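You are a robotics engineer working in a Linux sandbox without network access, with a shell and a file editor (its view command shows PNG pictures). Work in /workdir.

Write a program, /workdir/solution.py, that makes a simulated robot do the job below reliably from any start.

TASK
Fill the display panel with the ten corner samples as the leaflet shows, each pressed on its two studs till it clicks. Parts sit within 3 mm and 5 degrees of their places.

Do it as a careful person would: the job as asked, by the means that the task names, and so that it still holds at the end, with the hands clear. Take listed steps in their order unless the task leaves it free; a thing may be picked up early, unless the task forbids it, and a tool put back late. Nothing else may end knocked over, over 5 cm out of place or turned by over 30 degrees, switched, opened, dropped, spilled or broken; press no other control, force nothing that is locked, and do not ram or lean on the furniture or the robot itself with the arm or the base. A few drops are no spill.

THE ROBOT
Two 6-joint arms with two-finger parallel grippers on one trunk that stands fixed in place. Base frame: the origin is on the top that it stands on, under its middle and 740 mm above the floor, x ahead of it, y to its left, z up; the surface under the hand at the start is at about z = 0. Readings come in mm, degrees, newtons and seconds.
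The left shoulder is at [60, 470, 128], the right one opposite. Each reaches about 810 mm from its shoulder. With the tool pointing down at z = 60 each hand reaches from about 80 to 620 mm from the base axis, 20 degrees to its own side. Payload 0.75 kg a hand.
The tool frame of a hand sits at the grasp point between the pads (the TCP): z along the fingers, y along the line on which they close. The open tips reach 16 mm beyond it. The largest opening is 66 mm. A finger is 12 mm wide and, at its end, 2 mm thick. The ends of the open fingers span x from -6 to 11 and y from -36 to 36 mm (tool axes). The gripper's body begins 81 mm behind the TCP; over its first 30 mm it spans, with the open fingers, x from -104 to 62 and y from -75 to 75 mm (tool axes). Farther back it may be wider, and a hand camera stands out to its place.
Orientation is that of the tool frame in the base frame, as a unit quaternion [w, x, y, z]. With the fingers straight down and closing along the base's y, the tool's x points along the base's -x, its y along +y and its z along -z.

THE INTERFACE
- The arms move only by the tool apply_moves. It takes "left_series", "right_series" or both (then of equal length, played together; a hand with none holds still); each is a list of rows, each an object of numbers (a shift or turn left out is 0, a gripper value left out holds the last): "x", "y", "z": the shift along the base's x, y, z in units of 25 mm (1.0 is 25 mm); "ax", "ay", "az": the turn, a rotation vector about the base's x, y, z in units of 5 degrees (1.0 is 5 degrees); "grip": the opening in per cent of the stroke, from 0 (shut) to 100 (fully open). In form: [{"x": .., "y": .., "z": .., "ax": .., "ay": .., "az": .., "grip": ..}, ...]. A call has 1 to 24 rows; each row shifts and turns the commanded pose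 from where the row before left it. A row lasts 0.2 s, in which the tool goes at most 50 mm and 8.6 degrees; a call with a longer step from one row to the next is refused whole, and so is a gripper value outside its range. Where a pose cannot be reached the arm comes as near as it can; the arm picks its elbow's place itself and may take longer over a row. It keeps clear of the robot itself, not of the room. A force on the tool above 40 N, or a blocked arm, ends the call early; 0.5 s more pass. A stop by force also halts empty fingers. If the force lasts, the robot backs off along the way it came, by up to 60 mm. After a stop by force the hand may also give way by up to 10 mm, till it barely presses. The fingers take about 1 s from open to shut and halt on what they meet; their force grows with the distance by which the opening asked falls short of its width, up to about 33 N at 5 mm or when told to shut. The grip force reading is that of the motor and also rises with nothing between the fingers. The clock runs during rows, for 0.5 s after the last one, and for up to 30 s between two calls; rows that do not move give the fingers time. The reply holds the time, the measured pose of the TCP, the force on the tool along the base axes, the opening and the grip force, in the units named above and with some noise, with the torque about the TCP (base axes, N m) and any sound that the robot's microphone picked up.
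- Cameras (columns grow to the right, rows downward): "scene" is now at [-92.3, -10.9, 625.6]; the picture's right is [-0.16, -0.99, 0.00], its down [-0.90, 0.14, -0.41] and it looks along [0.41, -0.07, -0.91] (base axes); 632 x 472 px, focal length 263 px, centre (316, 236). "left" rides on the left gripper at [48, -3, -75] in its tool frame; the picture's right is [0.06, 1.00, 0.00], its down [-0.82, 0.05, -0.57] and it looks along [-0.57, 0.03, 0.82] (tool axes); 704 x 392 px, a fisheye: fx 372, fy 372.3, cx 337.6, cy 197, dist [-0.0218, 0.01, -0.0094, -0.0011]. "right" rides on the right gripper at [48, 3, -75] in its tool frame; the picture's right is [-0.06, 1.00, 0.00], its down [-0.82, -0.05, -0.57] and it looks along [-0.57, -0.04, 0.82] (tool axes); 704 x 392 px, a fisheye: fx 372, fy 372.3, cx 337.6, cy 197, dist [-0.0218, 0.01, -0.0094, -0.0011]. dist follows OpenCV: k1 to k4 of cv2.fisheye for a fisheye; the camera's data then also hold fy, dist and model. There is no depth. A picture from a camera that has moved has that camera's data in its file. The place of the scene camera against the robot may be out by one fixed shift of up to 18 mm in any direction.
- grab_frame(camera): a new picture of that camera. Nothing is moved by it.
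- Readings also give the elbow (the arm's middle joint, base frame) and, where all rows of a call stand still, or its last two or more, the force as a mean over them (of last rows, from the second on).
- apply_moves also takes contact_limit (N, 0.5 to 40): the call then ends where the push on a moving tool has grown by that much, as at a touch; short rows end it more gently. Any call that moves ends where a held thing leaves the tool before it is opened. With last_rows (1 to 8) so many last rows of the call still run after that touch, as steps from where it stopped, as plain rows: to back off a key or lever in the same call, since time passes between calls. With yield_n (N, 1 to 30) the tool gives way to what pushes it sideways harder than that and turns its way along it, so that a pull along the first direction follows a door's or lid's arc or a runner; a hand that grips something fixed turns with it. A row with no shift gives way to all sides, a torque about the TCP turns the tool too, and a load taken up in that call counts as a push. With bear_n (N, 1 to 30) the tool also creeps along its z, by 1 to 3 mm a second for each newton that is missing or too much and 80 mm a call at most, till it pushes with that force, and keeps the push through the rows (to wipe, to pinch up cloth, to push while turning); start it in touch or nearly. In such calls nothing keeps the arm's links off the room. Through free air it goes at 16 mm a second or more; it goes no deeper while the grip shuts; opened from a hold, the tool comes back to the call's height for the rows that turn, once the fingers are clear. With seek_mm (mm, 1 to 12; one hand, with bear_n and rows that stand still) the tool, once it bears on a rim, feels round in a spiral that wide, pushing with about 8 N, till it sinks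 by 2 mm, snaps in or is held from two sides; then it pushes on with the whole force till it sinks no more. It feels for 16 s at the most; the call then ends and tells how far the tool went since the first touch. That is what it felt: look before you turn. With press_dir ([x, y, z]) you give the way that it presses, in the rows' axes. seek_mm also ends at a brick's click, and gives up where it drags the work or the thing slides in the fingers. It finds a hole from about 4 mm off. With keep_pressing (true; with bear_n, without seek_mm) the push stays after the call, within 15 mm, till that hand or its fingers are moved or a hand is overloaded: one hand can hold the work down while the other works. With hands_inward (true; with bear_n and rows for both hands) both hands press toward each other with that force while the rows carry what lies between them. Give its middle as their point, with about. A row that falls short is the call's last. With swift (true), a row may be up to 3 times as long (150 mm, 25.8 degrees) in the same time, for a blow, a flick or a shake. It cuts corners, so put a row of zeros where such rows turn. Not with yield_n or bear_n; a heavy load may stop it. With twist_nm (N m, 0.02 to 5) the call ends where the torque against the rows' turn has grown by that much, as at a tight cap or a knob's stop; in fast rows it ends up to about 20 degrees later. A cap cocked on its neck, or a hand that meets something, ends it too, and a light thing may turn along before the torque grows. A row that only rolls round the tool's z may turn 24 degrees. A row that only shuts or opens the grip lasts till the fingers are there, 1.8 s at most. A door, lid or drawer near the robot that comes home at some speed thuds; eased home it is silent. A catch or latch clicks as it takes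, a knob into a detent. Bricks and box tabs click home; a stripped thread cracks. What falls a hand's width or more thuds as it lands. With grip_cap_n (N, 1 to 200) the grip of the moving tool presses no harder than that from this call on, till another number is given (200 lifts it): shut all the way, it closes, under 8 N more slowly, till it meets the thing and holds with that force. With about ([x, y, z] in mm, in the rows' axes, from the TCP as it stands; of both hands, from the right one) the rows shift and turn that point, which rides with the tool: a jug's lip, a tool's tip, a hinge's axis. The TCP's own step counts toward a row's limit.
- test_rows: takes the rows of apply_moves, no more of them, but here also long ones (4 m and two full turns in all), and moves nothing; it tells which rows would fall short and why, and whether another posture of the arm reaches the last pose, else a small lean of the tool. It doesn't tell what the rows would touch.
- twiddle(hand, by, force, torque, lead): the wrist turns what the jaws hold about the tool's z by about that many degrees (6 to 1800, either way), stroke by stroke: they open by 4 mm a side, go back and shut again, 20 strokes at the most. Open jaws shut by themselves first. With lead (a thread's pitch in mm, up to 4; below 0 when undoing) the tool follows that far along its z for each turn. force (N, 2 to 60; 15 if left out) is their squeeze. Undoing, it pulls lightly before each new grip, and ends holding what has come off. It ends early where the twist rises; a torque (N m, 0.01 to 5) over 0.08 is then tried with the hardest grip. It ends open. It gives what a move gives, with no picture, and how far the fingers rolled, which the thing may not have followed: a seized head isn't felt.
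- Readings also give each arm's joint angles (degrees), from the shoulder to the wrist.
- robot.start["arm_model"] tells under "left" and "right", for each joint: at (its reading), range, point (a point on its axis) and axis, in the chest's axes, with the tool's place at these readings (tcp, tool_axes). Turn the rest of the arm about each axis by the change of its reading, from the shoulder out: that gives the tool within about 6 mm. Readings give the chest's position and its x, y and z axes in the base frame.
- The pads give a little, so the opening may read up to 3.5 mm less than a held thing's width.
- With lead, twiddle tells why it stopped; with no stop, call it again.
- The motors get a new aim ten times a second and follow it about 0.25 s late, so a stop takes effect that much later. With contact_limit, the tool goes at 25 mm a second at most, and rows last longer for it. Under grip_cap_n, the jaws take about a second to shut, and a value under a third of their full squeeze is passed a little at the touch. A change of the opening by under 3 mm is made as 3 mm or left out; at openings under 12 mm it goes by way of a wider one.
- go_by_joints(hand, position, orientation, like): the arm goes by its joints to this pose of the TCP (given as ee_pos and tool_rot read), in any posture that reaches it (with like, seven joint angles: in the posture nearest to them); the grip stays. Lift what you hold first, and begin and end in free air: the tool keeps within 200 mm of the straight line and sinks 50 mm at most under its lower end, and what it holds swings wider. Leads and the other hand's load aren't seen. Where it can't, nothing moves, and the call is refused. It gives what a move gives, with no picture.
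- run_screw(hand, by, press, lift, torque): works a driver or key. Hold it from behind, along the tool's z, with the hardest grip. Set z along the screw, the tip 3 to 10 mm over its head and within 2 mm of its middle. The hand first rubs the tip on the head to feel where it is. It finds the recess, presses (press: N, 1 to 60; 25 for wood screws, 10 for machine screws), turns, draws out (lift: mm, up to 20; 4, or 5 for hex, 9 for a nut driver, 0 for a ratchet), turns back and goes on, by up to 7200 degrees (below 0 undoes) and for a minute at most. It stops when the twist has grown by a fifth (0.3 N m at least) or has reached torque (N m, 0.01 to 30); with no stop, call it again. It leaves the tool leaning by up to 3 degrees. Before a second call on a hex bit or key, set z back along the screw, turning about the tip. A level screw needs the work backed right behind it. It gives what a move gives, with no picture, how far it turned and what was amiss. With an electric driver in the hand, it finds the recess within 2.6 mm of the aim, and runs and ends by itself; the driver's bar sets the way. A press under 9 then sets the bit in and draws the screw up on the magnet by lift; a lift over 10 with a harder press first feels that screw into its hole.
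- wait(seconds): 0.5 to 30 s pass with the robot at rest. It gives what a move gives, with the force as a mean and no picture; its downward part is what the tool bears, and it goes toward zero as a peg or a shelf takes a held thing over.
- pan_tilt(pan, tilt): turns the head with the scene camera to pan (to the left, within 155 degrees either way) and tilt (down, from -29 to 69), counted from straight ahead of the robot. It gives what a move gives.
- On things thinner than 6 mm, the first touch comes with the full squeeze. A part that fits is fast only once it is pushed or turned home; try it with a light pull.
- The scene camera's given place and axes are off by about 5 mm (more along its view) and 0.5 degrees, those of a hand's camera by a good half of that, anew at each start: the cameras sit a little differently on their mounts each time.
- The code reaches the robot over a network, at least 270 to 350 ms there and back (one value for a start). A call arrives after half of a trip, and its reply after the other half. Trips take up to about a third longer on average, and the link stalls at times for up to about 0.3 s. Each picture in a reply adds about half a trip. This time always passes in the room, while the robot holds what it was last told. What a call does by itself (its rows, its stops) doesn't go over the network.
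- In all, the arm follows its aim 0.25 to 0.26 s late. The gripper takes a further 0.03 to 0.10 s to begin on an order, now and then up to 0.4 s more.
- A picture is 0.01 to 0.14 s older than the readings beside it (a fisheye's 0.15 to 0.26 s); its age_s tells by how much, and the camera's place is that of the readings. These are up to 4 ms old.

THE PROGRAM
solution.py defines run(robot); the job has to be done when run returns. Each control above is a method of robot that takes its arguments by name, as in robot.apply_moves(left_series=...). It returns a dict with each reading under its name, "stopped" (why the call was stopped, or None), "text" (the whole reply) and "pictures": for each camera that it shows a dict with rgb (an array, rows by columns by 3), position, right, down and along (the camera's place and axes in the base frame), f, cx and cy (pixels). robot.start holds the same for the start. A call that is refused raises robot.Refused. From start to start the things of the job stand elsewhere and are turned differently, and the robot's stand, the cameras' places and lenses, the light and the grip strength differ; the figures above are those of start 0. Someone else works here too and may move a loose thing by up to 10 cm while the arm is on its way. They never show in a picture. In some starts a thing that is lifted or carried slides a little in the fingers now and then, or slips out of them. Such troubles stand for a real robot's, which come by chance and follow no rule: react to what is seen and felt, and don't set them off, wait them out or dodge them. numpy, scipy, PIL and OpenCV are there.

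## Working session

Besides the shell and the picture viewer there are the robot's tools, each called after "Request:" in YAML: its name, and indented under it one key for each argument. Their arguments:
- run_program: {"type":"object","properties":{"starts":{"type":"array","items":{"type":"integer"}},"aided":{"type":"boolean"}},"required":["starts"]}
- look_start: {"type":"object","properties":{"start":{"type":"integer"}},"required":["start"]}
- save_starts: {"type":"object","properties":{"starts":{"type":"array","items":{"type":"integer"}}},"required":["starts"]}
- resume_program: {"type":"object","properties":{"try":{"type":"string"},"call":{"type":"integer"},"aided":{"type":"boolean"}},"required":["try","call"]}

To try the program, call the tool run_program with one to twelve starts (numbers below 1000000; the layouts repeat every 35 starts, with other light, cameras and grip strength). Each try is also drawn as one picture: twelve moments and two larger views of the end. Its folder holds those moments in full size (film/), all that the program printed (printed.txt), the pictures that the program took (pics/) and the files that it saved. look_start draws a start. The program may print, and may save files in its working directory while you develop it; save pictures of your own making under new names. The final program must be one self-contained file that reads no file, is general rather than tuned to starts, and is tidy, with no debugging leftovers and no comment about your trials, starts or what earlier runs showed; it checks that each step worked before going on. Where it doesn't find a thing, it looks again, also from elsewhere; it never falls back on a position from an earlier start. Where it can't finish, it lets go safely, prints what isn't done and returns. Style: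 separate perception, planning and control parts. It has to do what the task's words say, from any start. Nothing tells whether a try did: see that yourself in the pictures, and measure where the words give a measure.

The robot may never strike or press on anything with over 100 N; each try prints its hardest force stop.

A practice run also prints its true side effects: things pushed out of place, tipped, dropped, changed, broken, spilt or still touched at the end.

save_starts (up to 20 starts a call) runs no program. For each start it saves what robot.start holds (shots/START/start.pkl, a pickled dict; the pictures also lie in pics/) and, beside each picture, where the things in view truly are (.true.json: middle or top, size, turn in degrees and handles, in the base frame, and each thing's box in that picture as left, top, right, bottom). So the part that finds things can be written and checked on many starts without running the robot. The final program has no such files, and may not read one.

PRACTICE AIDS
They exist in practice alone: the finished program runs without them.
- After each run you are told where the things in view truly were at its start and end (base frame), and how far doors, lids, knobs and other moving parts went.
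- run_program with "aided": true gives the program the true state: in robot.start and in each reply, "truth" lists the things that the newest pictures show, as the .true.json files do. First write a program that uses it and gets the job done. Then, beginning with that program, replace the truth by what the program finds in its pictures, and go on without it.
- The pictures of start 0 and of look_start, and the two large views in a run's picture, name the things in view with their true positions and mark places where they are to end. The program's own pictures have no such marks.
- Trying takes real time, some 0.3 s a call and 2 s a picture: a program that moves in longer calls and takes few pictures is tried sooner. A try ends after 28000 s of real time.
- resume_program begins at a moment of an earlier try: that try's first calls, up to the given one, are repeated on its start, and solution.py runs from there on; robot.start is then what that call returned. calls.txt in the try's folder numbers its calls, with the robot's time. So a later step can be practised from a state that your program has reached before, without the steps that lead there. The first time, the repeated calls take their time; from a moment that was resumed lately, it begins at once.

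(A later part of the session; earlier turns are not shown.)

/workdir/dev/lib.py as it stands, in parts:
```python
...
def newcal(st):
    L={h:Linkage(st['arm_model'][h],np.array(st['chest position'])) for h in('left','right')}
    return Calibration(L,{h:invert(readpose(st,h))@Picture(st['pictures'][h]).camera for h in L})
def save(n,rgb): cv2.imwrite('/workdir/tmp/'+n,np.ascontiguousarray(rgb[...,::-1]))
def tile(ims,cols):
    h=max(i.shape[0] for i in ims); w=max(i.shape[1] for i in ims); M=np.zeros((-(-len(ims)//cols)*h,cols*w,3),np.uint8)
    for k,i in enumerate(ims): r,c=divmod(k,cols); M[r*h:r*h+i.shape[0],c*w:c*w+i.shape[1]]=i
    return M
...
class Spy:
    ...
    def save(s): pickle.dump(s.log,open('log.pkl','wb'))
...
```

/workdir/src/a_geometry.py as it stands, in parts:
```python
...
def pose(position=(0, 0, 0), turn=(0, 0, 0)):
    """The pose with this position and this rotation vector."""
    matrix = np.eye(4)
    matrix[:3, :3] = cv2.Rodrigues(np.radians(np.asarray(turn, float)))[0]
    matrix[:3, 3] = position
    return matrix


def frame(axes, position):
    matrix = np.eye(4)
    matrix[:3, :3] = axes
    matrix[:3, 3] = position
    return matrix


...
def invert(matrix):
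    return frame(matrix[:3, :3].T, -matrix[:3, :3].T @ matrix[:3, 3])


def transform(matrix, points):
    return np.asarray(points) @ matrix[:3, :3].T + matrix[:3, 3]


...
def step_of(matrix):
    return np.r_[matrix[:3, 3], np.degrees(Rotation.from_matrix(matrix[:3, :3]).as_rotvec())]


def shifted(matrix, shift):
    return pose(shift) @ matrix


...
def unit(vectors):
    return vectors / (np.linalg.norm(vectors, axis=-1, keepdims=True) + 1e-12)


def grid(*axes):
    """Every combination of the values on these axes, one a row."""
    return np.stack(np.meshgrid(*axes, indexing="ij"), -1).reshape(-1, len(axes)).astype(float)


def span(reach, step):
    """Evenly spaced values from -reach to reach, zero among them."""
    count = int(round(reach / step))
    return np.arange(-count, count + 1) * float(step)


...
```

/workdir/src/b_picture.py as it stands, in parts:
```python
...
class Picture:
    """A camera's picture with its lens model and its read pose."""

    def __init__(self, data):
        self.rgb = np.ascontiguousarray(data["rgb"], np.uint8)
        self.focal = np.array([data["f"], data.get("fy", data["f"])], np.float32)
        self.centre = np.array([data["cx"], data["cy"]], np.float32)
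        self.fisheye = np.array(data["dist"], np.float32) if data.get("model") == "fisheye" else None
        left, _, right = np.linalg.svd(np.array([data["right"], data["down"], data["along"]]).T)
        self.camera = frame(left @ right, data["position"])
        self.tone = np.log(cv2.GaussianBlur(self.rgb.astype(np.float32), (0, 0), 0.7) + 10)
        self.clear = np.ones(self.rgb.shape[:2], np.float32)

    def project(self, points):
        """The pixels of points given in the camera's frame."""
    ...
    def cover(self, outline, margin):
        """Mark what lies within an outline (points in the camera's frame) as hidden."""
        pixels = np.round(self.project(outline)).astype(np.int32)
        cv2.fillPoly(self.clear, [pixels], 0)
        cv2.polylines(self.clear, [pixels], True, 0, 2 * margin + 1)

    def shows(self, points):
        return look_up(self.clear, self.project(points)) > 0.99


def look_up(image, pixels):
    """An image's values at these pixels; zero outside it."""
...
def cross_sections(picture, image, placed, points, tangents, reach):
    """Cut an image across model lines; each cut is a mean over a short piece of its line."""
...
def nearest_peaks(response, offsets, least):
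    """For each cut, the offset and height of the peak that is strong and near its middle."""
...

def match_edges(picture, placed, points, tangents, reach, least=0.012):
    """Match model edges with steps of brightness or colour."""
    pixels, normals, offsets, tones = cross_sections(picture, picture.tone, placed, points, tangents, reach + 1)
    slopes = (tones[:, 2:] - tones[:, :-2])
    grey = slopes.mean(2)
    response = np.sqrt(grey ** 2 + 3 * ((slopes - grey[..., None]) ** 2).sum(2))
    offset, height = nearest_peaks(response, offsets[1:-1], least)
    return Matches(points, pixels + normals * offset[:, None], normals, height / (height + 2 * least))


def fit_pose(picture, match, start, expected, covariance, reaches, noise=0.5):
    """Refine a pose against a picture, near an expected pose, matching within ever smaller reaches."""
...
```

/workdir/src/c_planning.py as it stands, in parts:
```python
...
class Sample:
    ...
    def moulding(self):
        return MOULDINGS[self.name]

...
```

View /workdir/tmp/m0.png

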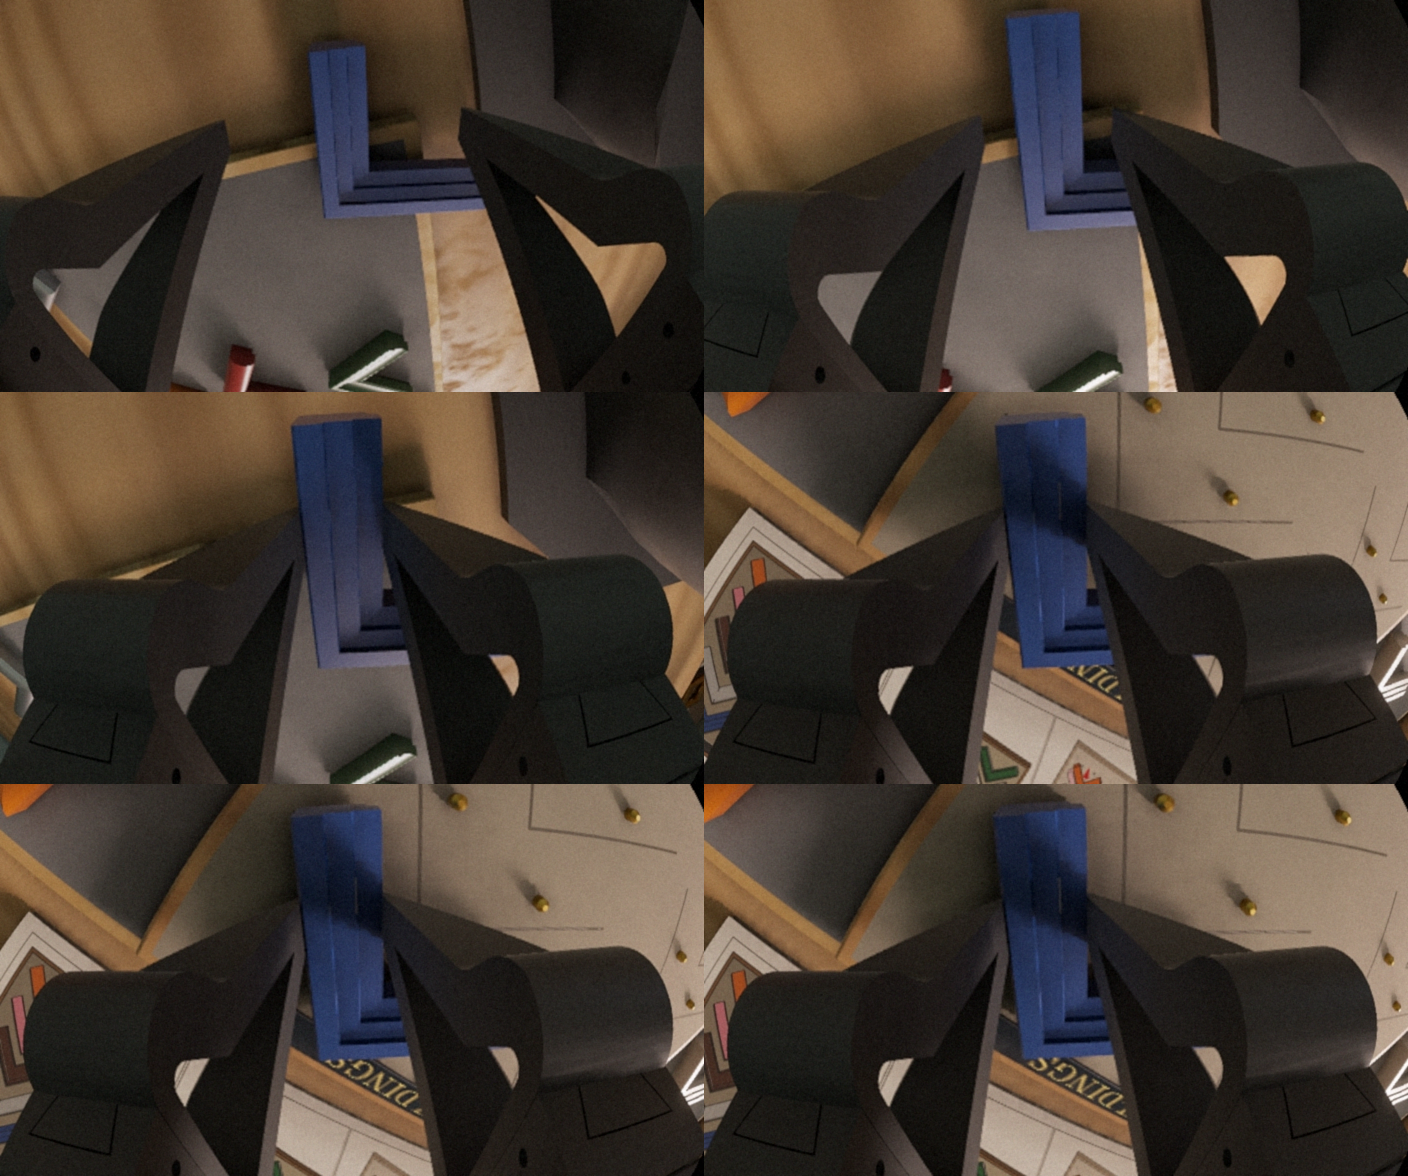

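```bash
cd /workdir; head -c 600 shots/0/pics/000_scene.true.json; cat >> dev/lib.py <<'E'
def shot(s):
    st=pickle.load(open(f'/workdir/shots/{s}/start.pkl','rb')); j=json.load(open(f'/workdir/shots/{s}/pics/000_scene.true.json'))
    return st,[v for v in j.values() if isinstance(v,list)][0]
E
cat > tmp/v1.py <<'E'
import sys; sys.path.insert(0,'/workdir/dev')
from lib import *
import collections
ims=[]; sz=collections.defaultdict(set)
for s in range(40):
    st,T=shot(s); ims.append(st['pictures']['scene']['rgb'][60:340,60:560])
    for t in T:
        if 'corner' in t['name'] : sz[t['name']].add(tuple(t['size']))
for k,v in sz.items(): print(k,v)
save('m0.png',tile(ims[:20],4)); save('m1.png',tile(ims[20:],4))
E
OMP_NUM_THREADS=1 timeout 100 python tmp/v1.py
```

```text
{"time_s": 0.0, "things": [{"name": "gold corner sample", "centre": [452.0, 347.0, 19.0], "size": [107.0, 70.0, 20.0], "yaw": 98.0, "tilt": 0, "foot_top_z": [9.0, 29.0], "box": [139, 159, 181, 185]}, {"name": "black corner sample", "centre": [464.0, 210.0, 18.0], "size": [107.0, 66.0, 18.0], "yaw": -89.0, "tilt": 0, "foot_top_z": [9.0, 27.0], "box": [190, 153, 229, 176]}, {"name": "red corner sample", "centre": [358.0, -240.0, 18.0], "size": [107.0, 68.0, 18.0], "yaw": -77.0, "tilt": 0, "foot_top_z": [9.0, 27.0], "box": [356, 163, 391, 187]}, {"name": "white corner sample", "centre": [358.0, 2gold corner sample {(107.0, 70.0, 20.0)}
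black corner sample {(107.0, 66.0, 18.0)}
red corner sample {(107.0, 68.0, 18.0)}
white corner sample {(107.0, 69.0, 18.0)}
green corner sample {(107.0, 68.0, 18.0)}
blue corner sample {(107.0, 69.0, 19.0)}
silver corner sample {(107.0, 67.0, 17.0)}
brown corner sample {(107.0, 70.0, 20.0)}
pink corner sample {(107.0, 66.0, 17.0)}
orange corner sample {(107.0, 69.0, 18.0)}
```

View /workdir/tmp/m0.png

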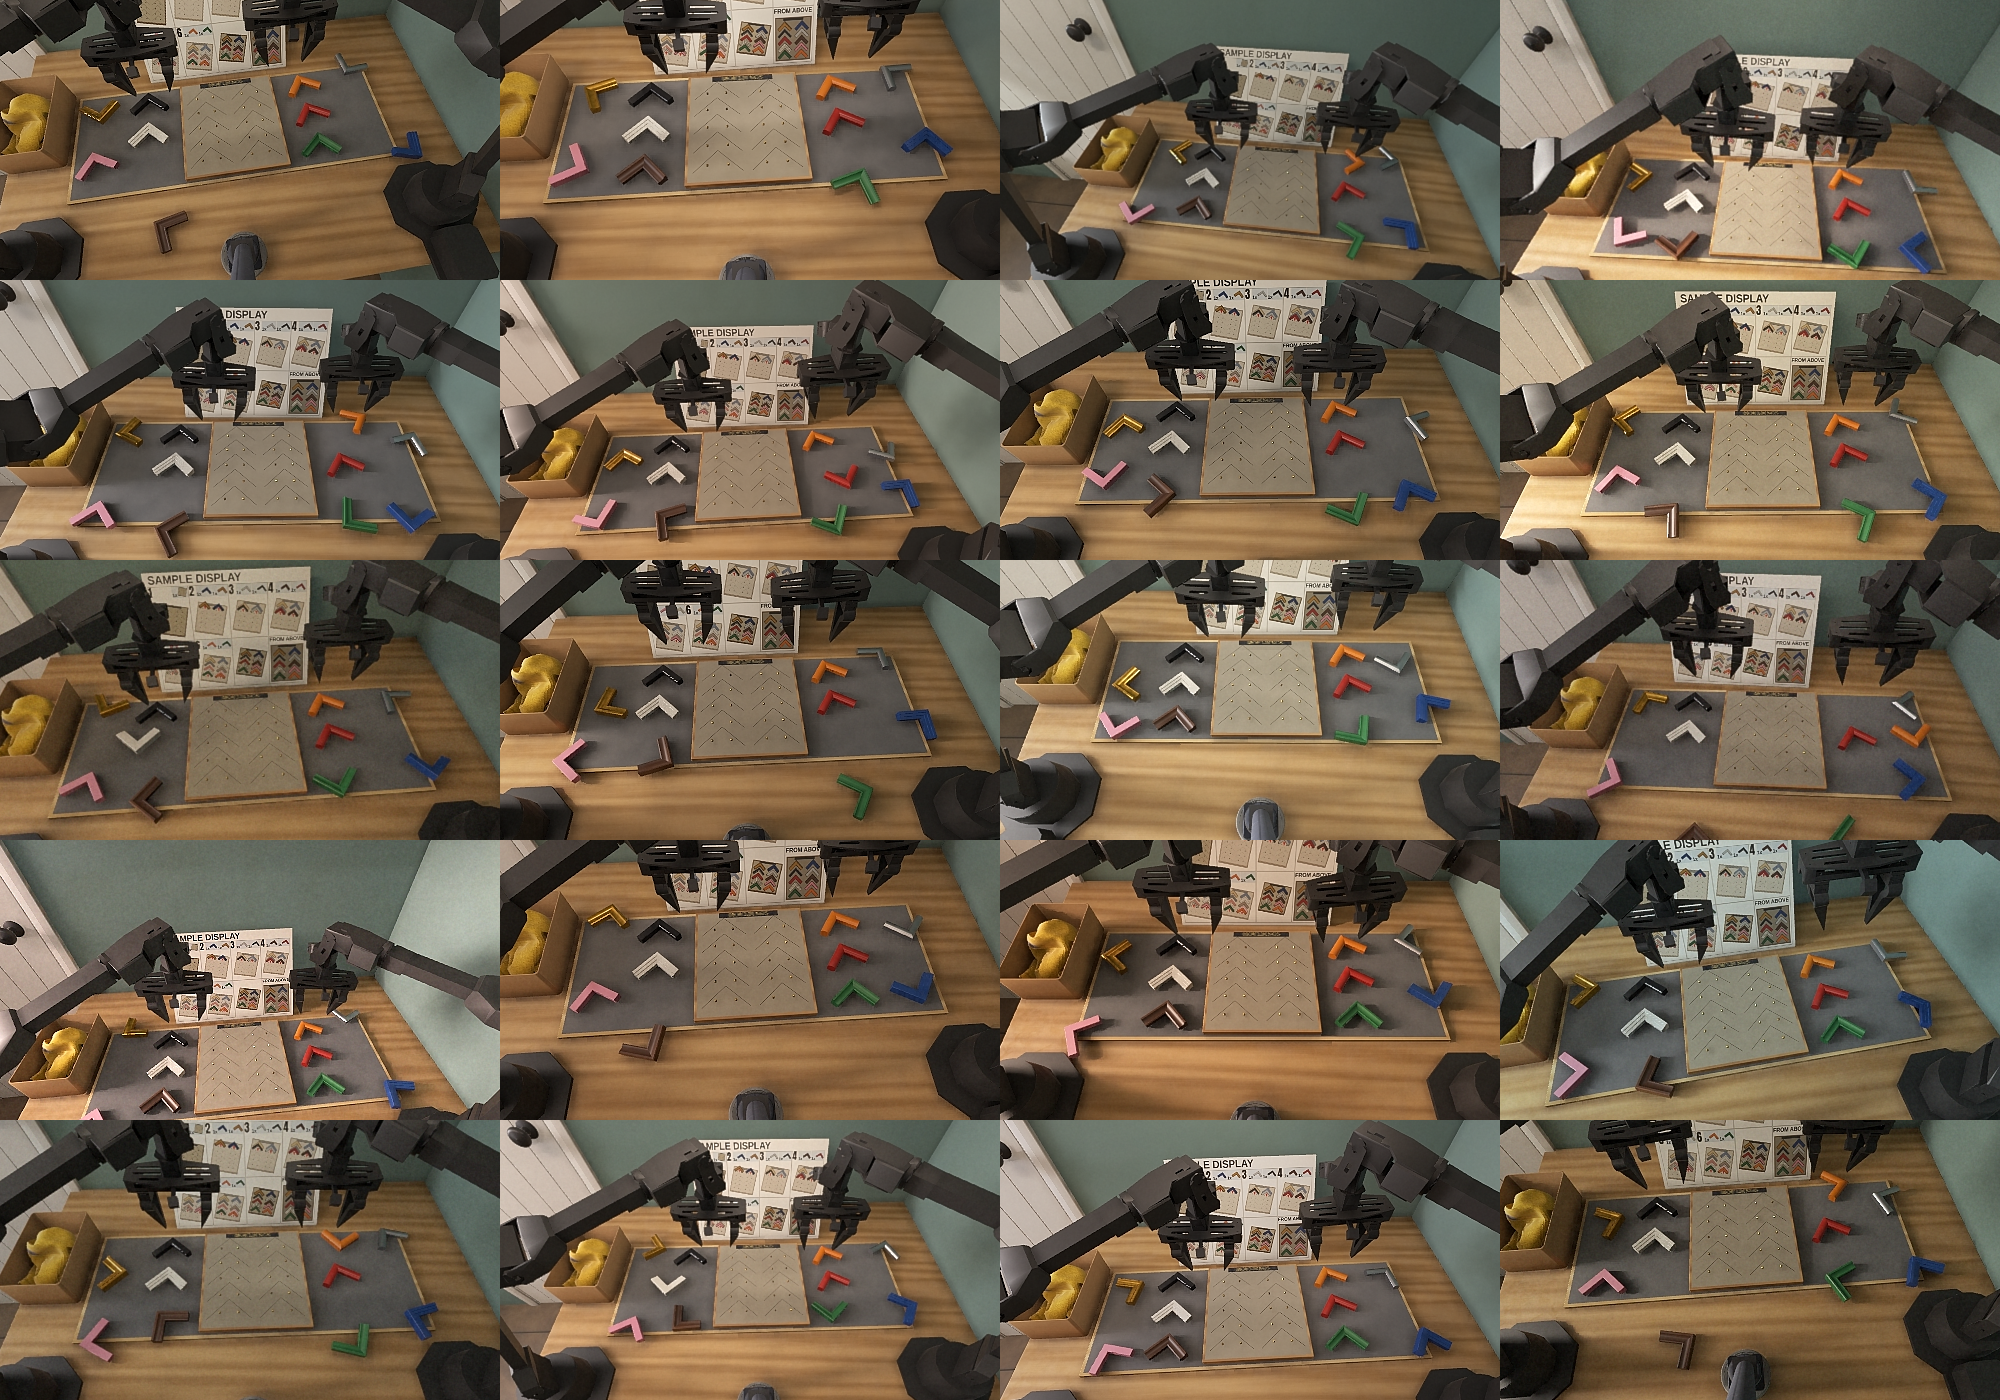

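```bash
cd /workdir; cat > tmp/t_fing.py <<'E'
import sys; sys.path.insert(0,'/workdir/dev')
from lib import *
st,D=pickle.load(open('tmp/d017.pkl','rb'))
ims=[]
for k in (3,5,6,10,12,13):
    im=D[k]['data']['rgb'].copy(); im=(255*(im/255.)**.6).astype(np.uint8)
    for x in range(0,704,50): cv2.line(im,(x,0),(x,391),(0,255,0) if x%100==0 else (0,120,0),1)
    for y in range(0,392,50): cv2.line(im,(0,y),(703,y),(0,255,0) if y%100==0 else (0,120,0),1)
    ims.append(im)
save('m0.png',tile(ims,3))
for k in (6,13,60,75): print(D[k]['side'],D[k]['mount'][:3,3], step_of(invert(newcal(st).mounts[D[k]['side']])@D[k]['mount']))
E
OMP_NUM_THREADS=1 timeout 100 python tmp/t_fing.py
```

```text
left [ 47.85  -1.   -76.58] [ 1.38  0.7  -2.21 -0.15  0.06  0.04]
right [ 45.1    1.49 -75.49] [-0.34  1.11  1.35 -0.   -0.2   0.14]
right [ 45.02   1.08 -74.94] [-0.74  0.88  1.86  0.02 -0.2   0.11]
left [ 47.96  -1.09 -76.21] [ 1.29  0.4  -1.97 -0.13  0.03  0.  ]
```

View /workdir/tmp/m0.png

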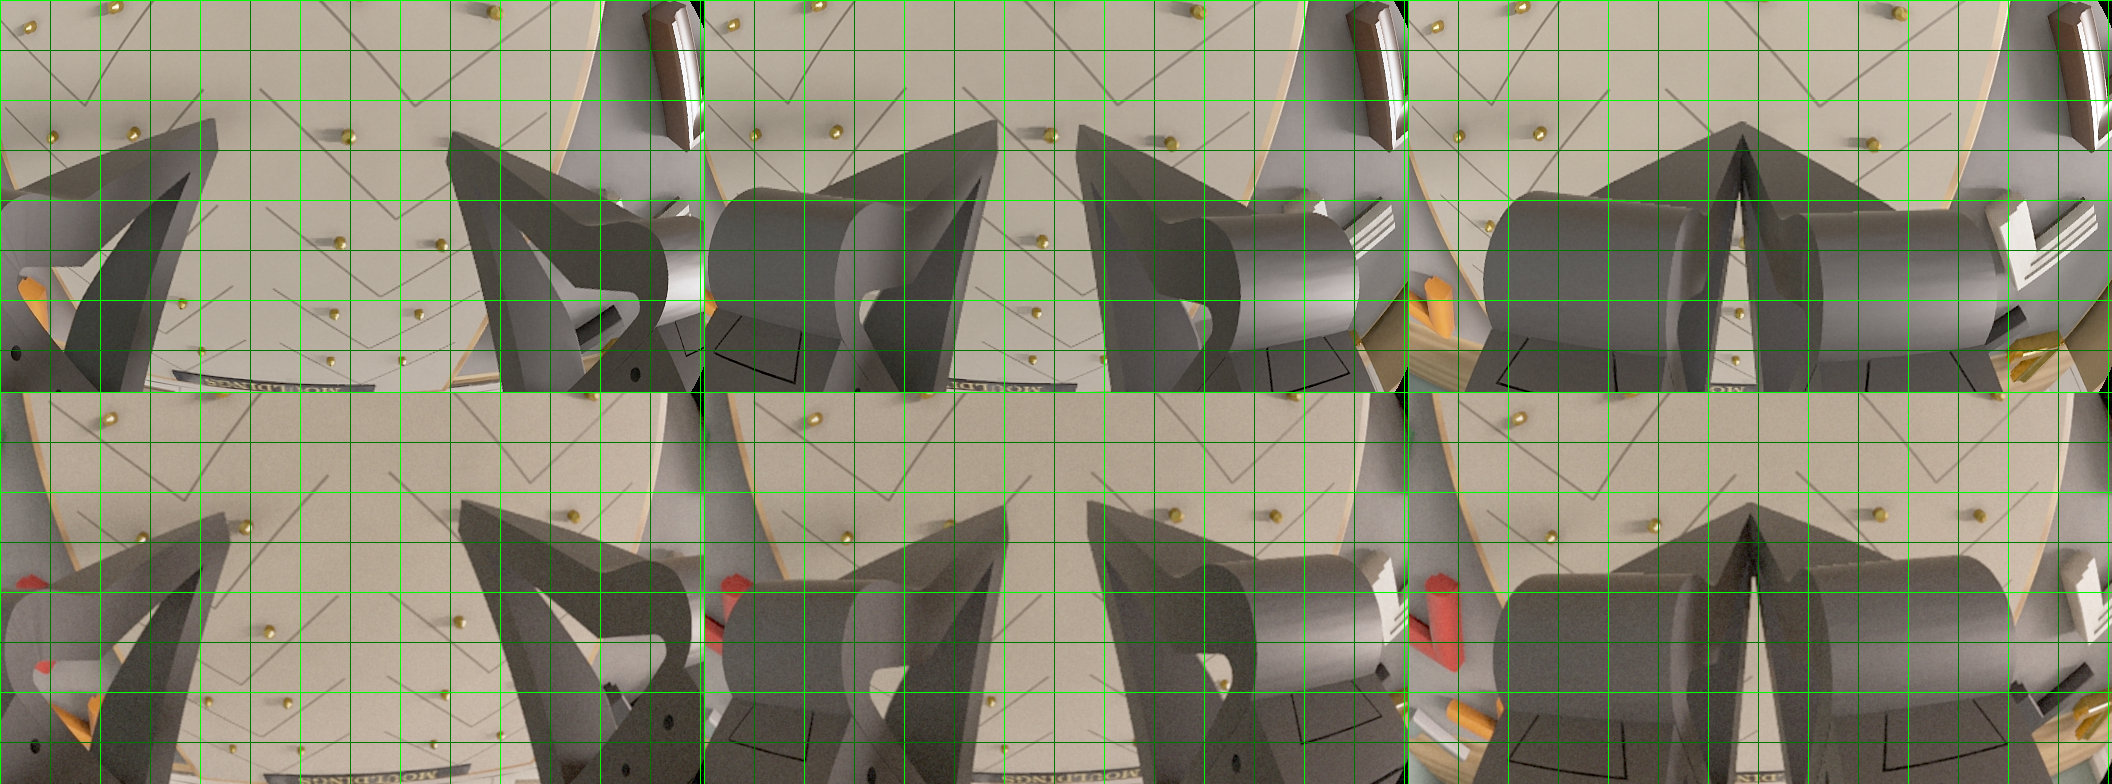

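```bash
cd /workdir; cat > tmp/t_fing.py <<'E'
import sys; sys.path.insert(0,'/workdir/dev')
from lib import *
from scipy.optimize import least_squares
st,D=pickle.load(open('tmp/d017.pkl','rb'))
M={'left':D[75]['mount'],'right':D[60]['mount']}
obs={3:dict(tip=[(215,118),(453,131)],tip2=[(218,150),(447,160)],inner=[(143,392),(503,392)],knee=[(25,188),(640,216)]),
5:dict(tip=[(293,120),(375,125)],tip2=[(293,152),(372,157)],inner=[(241,392),(408,392)],knee=[(116,191),(546,213)]),
10:dict(tip=[(224,120),(461,108)],tip2=[(229,150),(459,140)],inner=[(170,392),(540,392)],knee=[(45,197),(640,170)]),
12:dict(tip=[(301,113),(384,108)],tip2=[(303,145),(385,140)],inner=[(268,392),(440,392)],knee=[(132,188),(555,167)])}
P={k:Picture(D[k]['data']) for k in obs}
for f in ('tip','tip2','inner','knee'):
    def res(p):
        r=[]
        for k,o in obs.items():
            for s,px in zip((-1,1),o[f]):
                r+=list(P[k].project(transform(invert(M[D[k]['side']]),[[p[0],s*(D[k]['width']/2+p[1]),p[2]]]))[0]-px)
        return r
    r=least_squares(res,[0,0,0]); print(f,r.x,np.round(r.fun))
E
OMP_NUM_THREADS=1 timeout 100 python tmp/t_fing.py
```

```text
tip [ 8.01 -0.   16.64] [-1. -2. -3. -2. -1. -2. -2. -3. -1.  2.  3.  1.  0.  2.  0.  2.]
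tip2 [-1.55  0.17 16.32] [-1. -3. -3. -1. -2. -2. -2. -3. -0.  3.  3.  0.  1.  2.  0.  3.]
inner [-24.69   6.19 -45.15] [  0. -13.  -4.   0.  -3.   3.  -4.   9.   1.   1.  -0. -15.   0.  10.   2.   3.]
knee [ 18.03  22.15 -33.35] [  6.  -7. -14.  -6.   6.  -6.  -7.  -7.  -5.   6.  14.   1.  -4.   9.   8.   7.]
```

```bash
cd /workdir; python - <<'E'
s=open('src/b_picture.py').read()
s=s.replace('''        pixels = np.round(self.project(outline)).astype(np.int32)
''','''        pixels = self.project(np.linspace(outline, np.roll(outline, -1, 0), 8, axis=1).reshape(-1, 3))
        pixels = np.round(pixels).astype(np.int32)
''')
s=s.replace('''    def shows(self, points):''','''    def cover_fingers(self, mount, opening):
        for side in (1, -1):
            self.cover(transform(invert(mount), (self.FINGER + (0, opening / 2, 0)) * (1, side, 1)), 5)
        self.clear[cv2.dilate((cv2.medianBlur(self.rgb, 5).max(2) < 3).astype(np.uint8), np.ones((9, 9))) > 0] = 0

    def shows(self, points):''')
s=s.replace('''    """A camera's picture with its lens model and its read pose."""
''','''    """A camera's picture with its lens model and its read pose."""

    # A finger's outline as the hand's camera sees it, in the tool's frame, with y counted from its pad.
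    FINGER = np.array([(8, 0, 16.6), (-1.5, 0, 16.3), (-12, 0, -50), (-12, 0, -80), (-12, 120, -80),
                       (22, 120, -36), (22, 20, -36), (18.5, 20, -31)])
''')
open('src/b_picture.py','w').write(s)
E
cat > tmp/t_fing.py <<'E'
import sys; sys.path.insert(0,'/workdir/dev')
from lib import *
st,D=pickle.load(open('tmp/d017.pkl','rb'))
M={'left':D[75]['mount'],'right':D[60]['mount']}
ims=[]
for k in (3,5,47,10,12,17):
    p=Picture(D[k]['data']); p.cover_fingers(M[D[k]['side']],D[k]['width'])
    im=(255*(p.rgb/255.)**.6).astype(np.uint8); c,_=cv2.findContours(p.clear.astype(np.uint8),cv2.RETR_LIST,cv2.CHAIN_APPROX_NONE); cv2.drawContours(im,c,-1,(0,255,0),1); ims.append(im)
save('m0.png',tile(ims,3))
E
OMP_NUM_THREADS=1 timeout 100 python tmp/t_fing.py
```

```text
(no output)
```

View /workdir/tmp/m0.png

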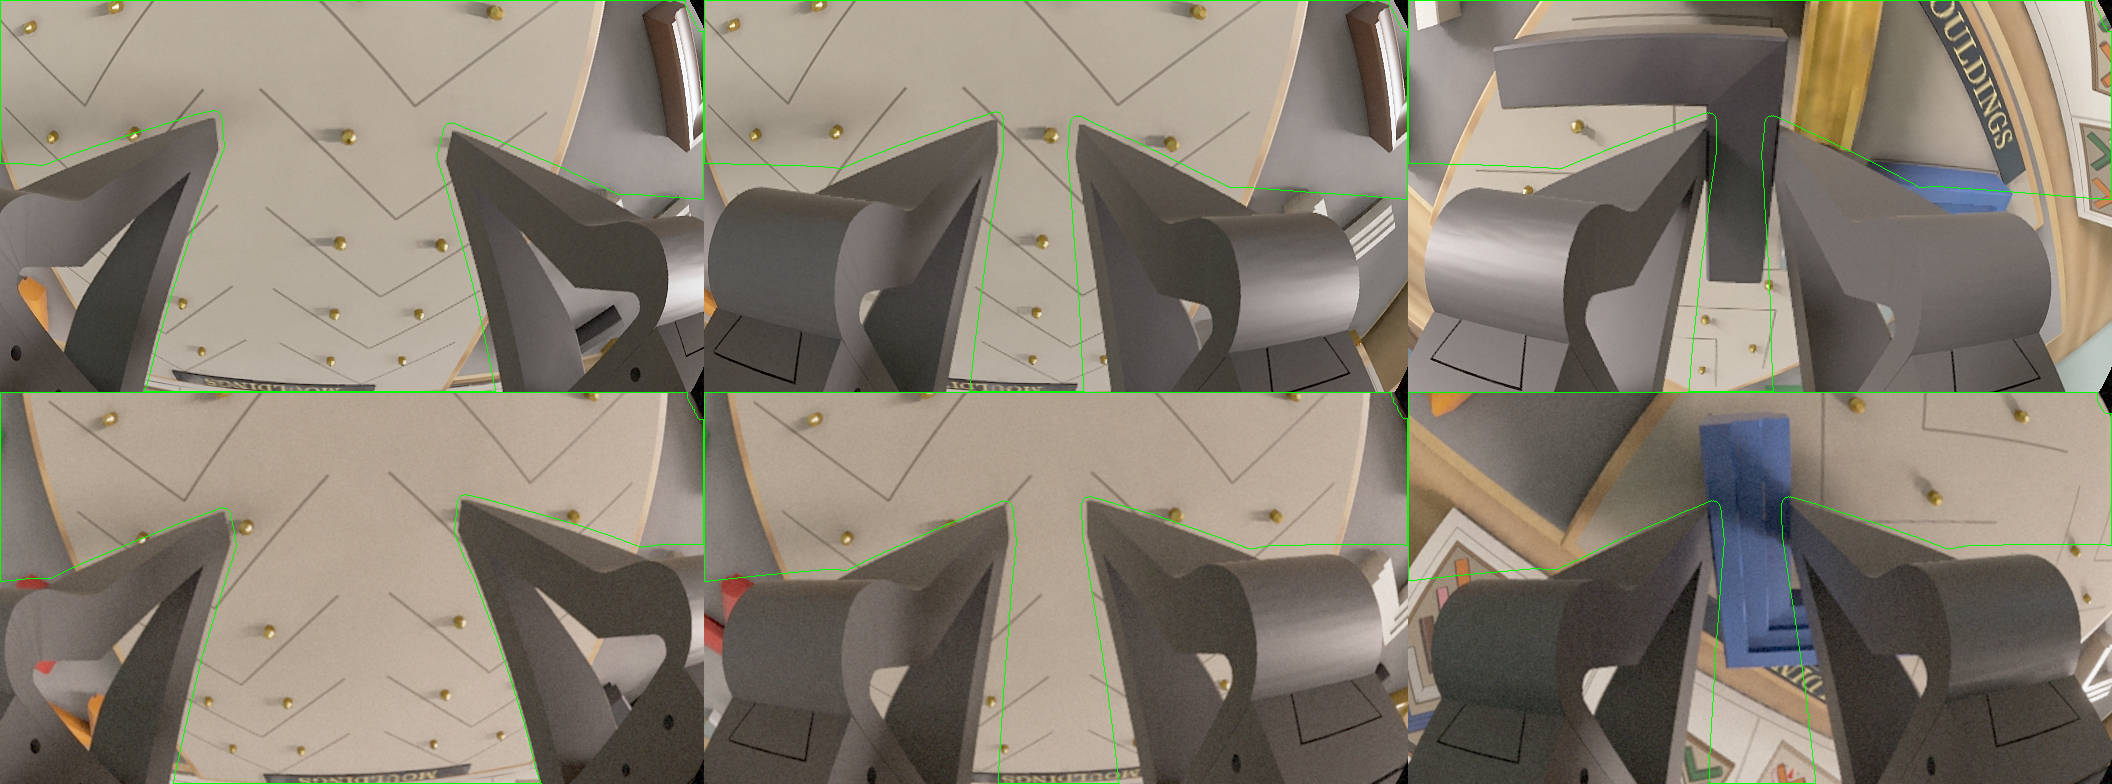

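```bash
cd /workdir; python - <<'E'
s=open('src/b_picture.py').read()
s=s.replace('''[(8, 0, 16.6), (-1.5, 0, 16.3), (-12, 0, -50), (-12, 0, -80), (-12, 120, -80),
                       (22, 120, -36), (22, 20, -36), (18.5, 20, -31)])''','''[(8, 0, 16.6), (-1.5, 0, 16.3), (-25, 6, -45), (-30, 7, -60), (-30, 120, -60),
                       (20, 120, -36), (20, 22, -35), (18.5, 22, -33)])''')
s=s.replace("(1, side, 1)), 5)","(1, side, 1)), 4)")
s=s.replace('''def match_edges(picture, placed, points, tangents, reach, least=0.012):
    """Match model edges with steps of brightness or colour."""
    pixels, normals, offsets, tones = cross_sections(picture, picture.tone, placed, points, tangents, reach + 1)
    slopes = (tones[:, 2:] - tones[:, :-2])
    grey = slopes.mean(2)
    response = np.sqrt(grey ** 2 + 3 * ((slopes - grey[..., None]) ** 2).sum(2))
    offset, height = nearest_peaks(response, offsets[1:-1], least)
''','''def contrast(steps):
    """The size of steps in tone; a change of colour counts for more than one of brightness."""
    grey = steps.mean(-1)
    return np.sqrt(grey ** 2 + 3 * ((steps - grey[..., None]) ** 2).sum(-1))


def match_edges(picture, placed, points, tangents, reach, least=0.012):
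    """Match model edges with steps of brightness or colour."""
    pixels, normals, offsets, tones = cross_sections(picture, picture.tone, placed, points, tangents, reach + 1)
    offset, height = nearest_peaks(contrast(tones[:, 2:] - tones[:, :-2]), offsets[1:-1], least)
''')
open('src/b_picture.py','w').write(s)
E
cat > src/b_sample.py <<'E'


# ======================================================================
# Perception: the corner samples
# ======================================================================

LEG = 76.0
HOLE = np.array([41.1, 9.1])
REBATE = (3.0, 5.0)


class Moulding:
    """A mitred corner sample. Its frame lies at the foot of the outer corner, x and y along the legs.

    The crown is the top of its cross-section, from the outer side to the inner, as (inward, up).
    """

    def __init__(self, crown):
        self.crown = np.array(crown, float)
        self.width, self.height = self.crown.max(0)
        foot = self.width - REBATE[0]
        self.profile = np.vstack([(0, 0), self.crown, (self.width, REBATE[1]), (foot, REBATE[1]), (foot, 0)])
        self.sides = np.roll(self.profile, -1, 0) - self.profile
        self.normals = unit(self.sides)[:, ::-1] * (-1, 1)
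        self.creased = (self.normals * np.roll(self.normals, 1, 0)).sum(1) < np.cos(np.radians(33))
        self.middle = np.array([LEG / 4 + self.width / 3, LEG / 4 + self.width / 3, self.height / 2])

    def top(self, x, y):
        inward = np.minimum(x, y)
        inside = (inward >= 0) & (inward <= self.width) & (np.maximum(x, y) <= LEG)
        return np.where(inside, np.interp(inward, *self.crown.T), -99)

    def hides(self, points, eye, margin=0.0):
        """Whether the sample lies between these points and the eye, all in its own frame."""
        path = points[:, None] + unit(eye - points)[:, None] * np.r_[1:8, 8:50:2][:, None]
        x, y, z = path.transpose(2, 0, 1)
        above_foot = z > np.where(np.minimum(x, y) > self.width - REBATE[0] + margin, REBATE[1], 0)
        hidden = np.zeros(len(points), bool)
        for dx, dy in ((0, 0),) if margin == 0 else margin * grid((-1, 1), (-1, 1)):
            hidden |= (above_foot & (z < self.top(x + dx, y + dy) + margin - 0.12)).any(1)
        return hidden

    def leg_edges(self, eye, spacing):
        """The edges of the leg along x that face the eye: points, tangents, and whether they outline it."""
        facing = ((eye[1:] - self.profile) * self.normals).sum(1) > 0
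        outlines = facing != np.roll(facing, 1)
        edges = []
        for (inward, up), outline, shown in zip(self.profile, outlines, outlines | facing & self.creased):
            if shown:
                edges += [(x, inward, up, spacing / 3, 0, 0, outline) for x in np.arange(inward + 2, LEG - 1, spacing)]
        end_shown = eye[0] > LEG
        for corner, side, shown in zip(self.profile, self.sides, facing):
            count = int(np.linalg.norm(side) / spacing * 1.6 + 0.6)
            for share in (np.arange(count) + 0.5) / max(count, 1):
                (inward, up), (across, rise) = corner + share * side, side / count / 3
                if shown or end_shown:
                    edges.append((LEG, inward, up, 0, across, rise, shown != end_shown))
                if shown and inward == 0 and eye[0] > 0:
                    edges.append((0, 0, up, 0, 0, rise, True))
        return np.array(edges).reshape(-1, 7)

    def edges(self, eye, spacing):
        """The edges that show from an eye: points, tangents and weights."""
        edges = np.vstack([self.leg_edges(eye, spacing), self.leg_edges(eye[[1, 0, 2]], spacing)[:, [1, 0, 2, 4, 3, 5, 6]]])
        edges = edges[~self.hides(edges[:, :3], eye)]
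        return edges[:, :3], edges[:, 3:6], 0.5 + 0.5 * edges[:, 6]


def flat_crown(width, height, bevel):
    return [(0, height - bevel), (bevel, height), (width - bevel, height), (width, height - bevel)]


def round_crown(width, height, rise):
    angles = np.linspace(0, np.pi, 13)
    return np.c_[width / 2 * (1 - np.cos(angles)), height - rise * (1 - np.sin(angles))]


def stepped_crown(width, height, step):
    return [(width * (k + end) / 3, height - k * step) for k in range(3) for end in (0, 1)]


def ogee_crown(width, height):
    return np.array([(0, -2), (2, 0), (5.8, 0), (6.5, -1.7), (8.5, -3.4), (12, -4.8), (16, -5.3), (19, -4.9),
                     (20.5, -4.3), (23, -5.3)]) * (width / 23, 1) + (0, height)


def scooped_crown(width, height):
    return np.array([(0, 0), (4, 0), (6, -2.5), (9, -4.2), (13, -5), (17, -5), (20, -5)]) * (width / 20, 1) + (0, height)


MOULDINGS = {
    "blue": Moulding(stepped_crown(21.3, 18.7, 2.4)),
    "gold": Moulding(ogee_crown(23.0, 20.0)),
    "silver": Moulding(round_crown(19.0, 17.0, 6.0)),
    "black": Moulding(flat_crown(18.0, 17.8, 1.0)),
    "brown": Moulding(ogee_crown(23.0, 19.8)),
    "red": Moulding(round_crown(20.0, 17.7, 6.0)),
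    "pink": Moulding(flat_crown(18.0, 17.0, 1.0)),
    "white": Moulding(stepped_crown(22.0, 18.0, 2.4)),
    "orange": Moulding(round_crown(21.0, 18.0, 6.0)),
    "green": Moulding(scooped_crown(20.0, 18.0)),
}


class SampleView:
    """Finds corner samples in one picture by their edges."""

    DIRECTIONS = 12

    def __init__(self, picture, blur):
        self.picture = picture
        slopes = [cv2.Sobel(picture.tone, -1, *order, scale=1 / 8) for order in ((1, 0), (0, 1))]
        angles = np.arange(self.DIRECTIONS) * np.pi / self.DIRECTIONS
        steps = np.array([contrast(np.cos(angle) * slopes[0] + np.sin(angle) * slopes[1]) for angle in angles])
        steps = np.maximum(steps - 2 * np.roll(steps, self.DIRECTIONS // 2, 0), 0)
        steps = steps / (steps + 0.03)
        self.steps = np.vstack([cv2.GaussianBlur(layer * picture.clear, (0, 0), blur) for layer in steps])

    def visible_edges(self, moulding, placed, spacing):
        points, tangents, weights = moulding.edges(invert(placed)[:3, 3], spacing)
        seen = self.picture.shows(transform(placed, points))
        return points[seen], tangents[seen], weights[seen]

    def scores(self, moulding, placed, shifts):
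        """How well the edges fit at a pose that is moved by each of these shifts, in the camera's frame."""
        points, tangents, weights = moulding.edges(invert(placed)[:3, 3], 7.0)
        points, tangents = transform(placed, points), tangents @ placed[:3, :3].T
        along = self.picture.project(points + tangents) - self.picture.project(points)
        layers = np.round(np.arctan2(along[:, 0], -along[:, 1]) / np.pi * self.DIRECTIONS) % self.DIRECTIONS
        pixels = self.picture.project((points + shifts[:, None]).astype(np.float32))
        clear = look_up(self.picture.clear, pixels) * weights
        pixels[..., 1] += layers * len(self.picture.clear)
        return (look_up(self.steps, pixels) * clear).sum(1) / (clear.sum(1) + 0.25 * weights.sum())

    def search(self, moulding, poses, shifts, count):
        """The best few of these poses, each moved by the shift that suits it best."""
        found = []
        for placed in poses:
            scores = self.scores(moulding, placed, shifts)
            found.append((scores.max(), shifted(placed, shifts[scores.argmax()])))
        return [placed for _, placed in sorted(found, key=lambda pair: -pair[0])[:count]]

    def fit(self, moulding, start, covariance, reaches):
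        """Refine a pose; the covariance, in the sample's frame, says how it may differ."""
        def match(placed, reach):
            points, tangents, weights = self.visible_edges(moulding, placed, 2.5)
            matches = match_edges(self.picture, placed, points, tangents, reach)
            matches.weights *= weights
            return matches
        return fit_pose(self.picture, match, start, start, covariance, reaches)
E
cat >> dev/lib.py <<'E'
def overlay(p,m,placed,z=2,crop=True,gamma=.7,col=(0,255,0)):
    im=cv2.resize((255*(p.rgb/255.)**gamma).astype(np.uint8),None,fx=z,fy=z,interpolation=cv2.INTER_CUBIC)
    pts,t,w=m.edges(invert(placed)[:3,3],2.5); px=p.project(transform(placed,pts)); ok=p.shows(transform(placed,pts))
    for q,ww,o in zip(px,w,ok):
        cv2.circle(im,tuple(np.round(((q+.5)*z-.5)*16).astype(int)),14,(90,90,90) if not o else col if ww>.7 else (255,0,255),-1,cv2.LINE_AA,4)
    if crop:
        a=np.maximum(px.min(0)-15,0).astype(int)*z; b=(px.max(0)+15).astype(int)*z; im=im[a[1]:b[1],a[0]:b[0]]
    return im
E
cat > tmp/t_s1.py <<'E'
import sys; sys.path.insert(0,'/workdir/dev')
from lib import *
st,D=pickle.load(open('tmp/d017.pkl','rb'))
ims=[]
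for k,d in enumerate(D):
    if d['tag']!=sys.argv[1]: continue
    p=Picture(d['data']); p.cover_fingers(d['mount'],d['width']); m=MOULDINGS[d['name']]
    t0=time.time(); V=SampleView(p,3.0); t1=time.time()
    if d['tag'] in('view','pre'):
        e=invert(d['camera'])@d['place']
        poses=[e@pose(m.middle,(0,0,a))@pose(-m.middle) for a in span(15,3)]
        sh=grid(span(14,2),span(14,2),[0])@e[:3,:3].T; cov=np.diag([3,3,2,2,2,3.])**2
    else:
        tool=invert(d['mount']); e=tool@invert(d['hold'])
        poses=[tool@pose((0,0,8),(0,a,0))@pose((0,0,-8))@invert(d['hold']) for a in span(12,2)]
        sh=grid(span(10,1),span(2,1),span(8,1.5))@tool[:3,:3].T; cov=np.diag([3,3,3,3,3,3.])**2
    c=V.search(m,poses,sh,3); t2=time.time()
    F=[V.fit(m,s,cov,(6,4,2.5,2)) for s in c]; f=max(F,key=lambda f:f.support); t3=time.time()
    print(k,d['name'],[(round(x.support,2),x.count) for x in F],step_of(invert(e)@f.placed),np.sqrt(np.diag(np.linalg.inv(f.information+1e-6*np.eye(6)))),np.diff([t0,t1,t2,t3]))
    ims.append(overlay(p,m,f.placed,2))
save('m0.png',tile(ims,4))
E
OMP_NUM_THREADS=1 timeout 200 python tmp/t_s1.py view
```

```text
14 blue [(np.float64(0.62), 209), (np.float64(0.55), 190), (np.float64(0.61), 222)] [ 0.85  1.89 -2.05 -0.   -0.52 -1.31] [0.15 0.15 0.23 0.49 0.29 0.1 ] [0.55 0.06 0.13]
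24 gold [(np.float64(0.68), 218), (np.float64(0.65), 204), (np.float64(0.59), 177)] [-1.63  1.93 -0.64  2.81 -1.16 -1.31] [0.13 0.14 0.2  0.24 0.25 0.1 ] [0.38 0.05 0.1 ]
33 silver [(np.float64(0.9), 134), (np.float64(0.86), 128), (np.float64(0.44), 66)] [-2.94  4.61  3.5  -4.07  2.11  0.23] [0.08 0.09 0.33 0.3  0.26 0.09] [0.38 0.04 0.08]
44 black [(np.float64(0.81), 230), (np.float64(0.82), 232), (np.float64(0.58), 166)] [ 0.6  -1.72 -0.8   0.36 -0.69  0.64] [0.06 0.09 0.31 0.18 0.31 0.08] [0.39 0.05 0.1 ]
54 brown [(np.float64(0.92), 283), (np.float64(0.92), 282), (np.float64(0.9), 275)] [-0.48 -1.35  1.28  0.11 -0.49  0.19] [0.16 0.1  0.18 0.18 0.18 0.07] [0.46 0.06 0.11]
65 red [(np.float64(0.69), 97), (np.float64(0.52), 73), (np.float64(0.42), 65)] [-2.17 -4.43  0.76 -0.37  0.14  0.2 ] [0.25 0.24 1.72 1.34 1.33 0.08] [0.38 0.04 0.09]
76 pink [(np.float64(0.81), 199), (np.float64(0.82), 201), (np.float64(0.53), 132)] [ 1.19 -2.43  3.67 -0.08 -0.76  0.13] [0.18 0.11 0.19 0.19 0.22 0.08] [0.38 0.05 0.09]
87 white [(np.float64(0.81), 256), (np.float64(0.8), 254), (np.float64(0.76), 240)] [ 0.31 -2.22  1.61 -0.47  0.29  0.64] [0.05 0.09 0.28 0.15 0.26 0.08] [0.35 0.05 0.11]
98 orange [(np.float64(0.82), 120), (np.float64(0.78), 115), (np.float64(0.49), 70)] [-4.21 -4.29  3.35 -2.03  1.92  0.21] [0.12 0.07 0.5  0.51 0.33 0.11] [0.47 0.04 0.08]
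109 green [(np.float64(0.81), 154), (np.float64(0.49), 93), (np.float64(0.49), 93)] [-1.61 -4.73 -0.78 -0.23  0.02 -0.05] [0.21 0.25 1.28 0.81 0.83 0.07] [0.39 0.04 0.08]
```

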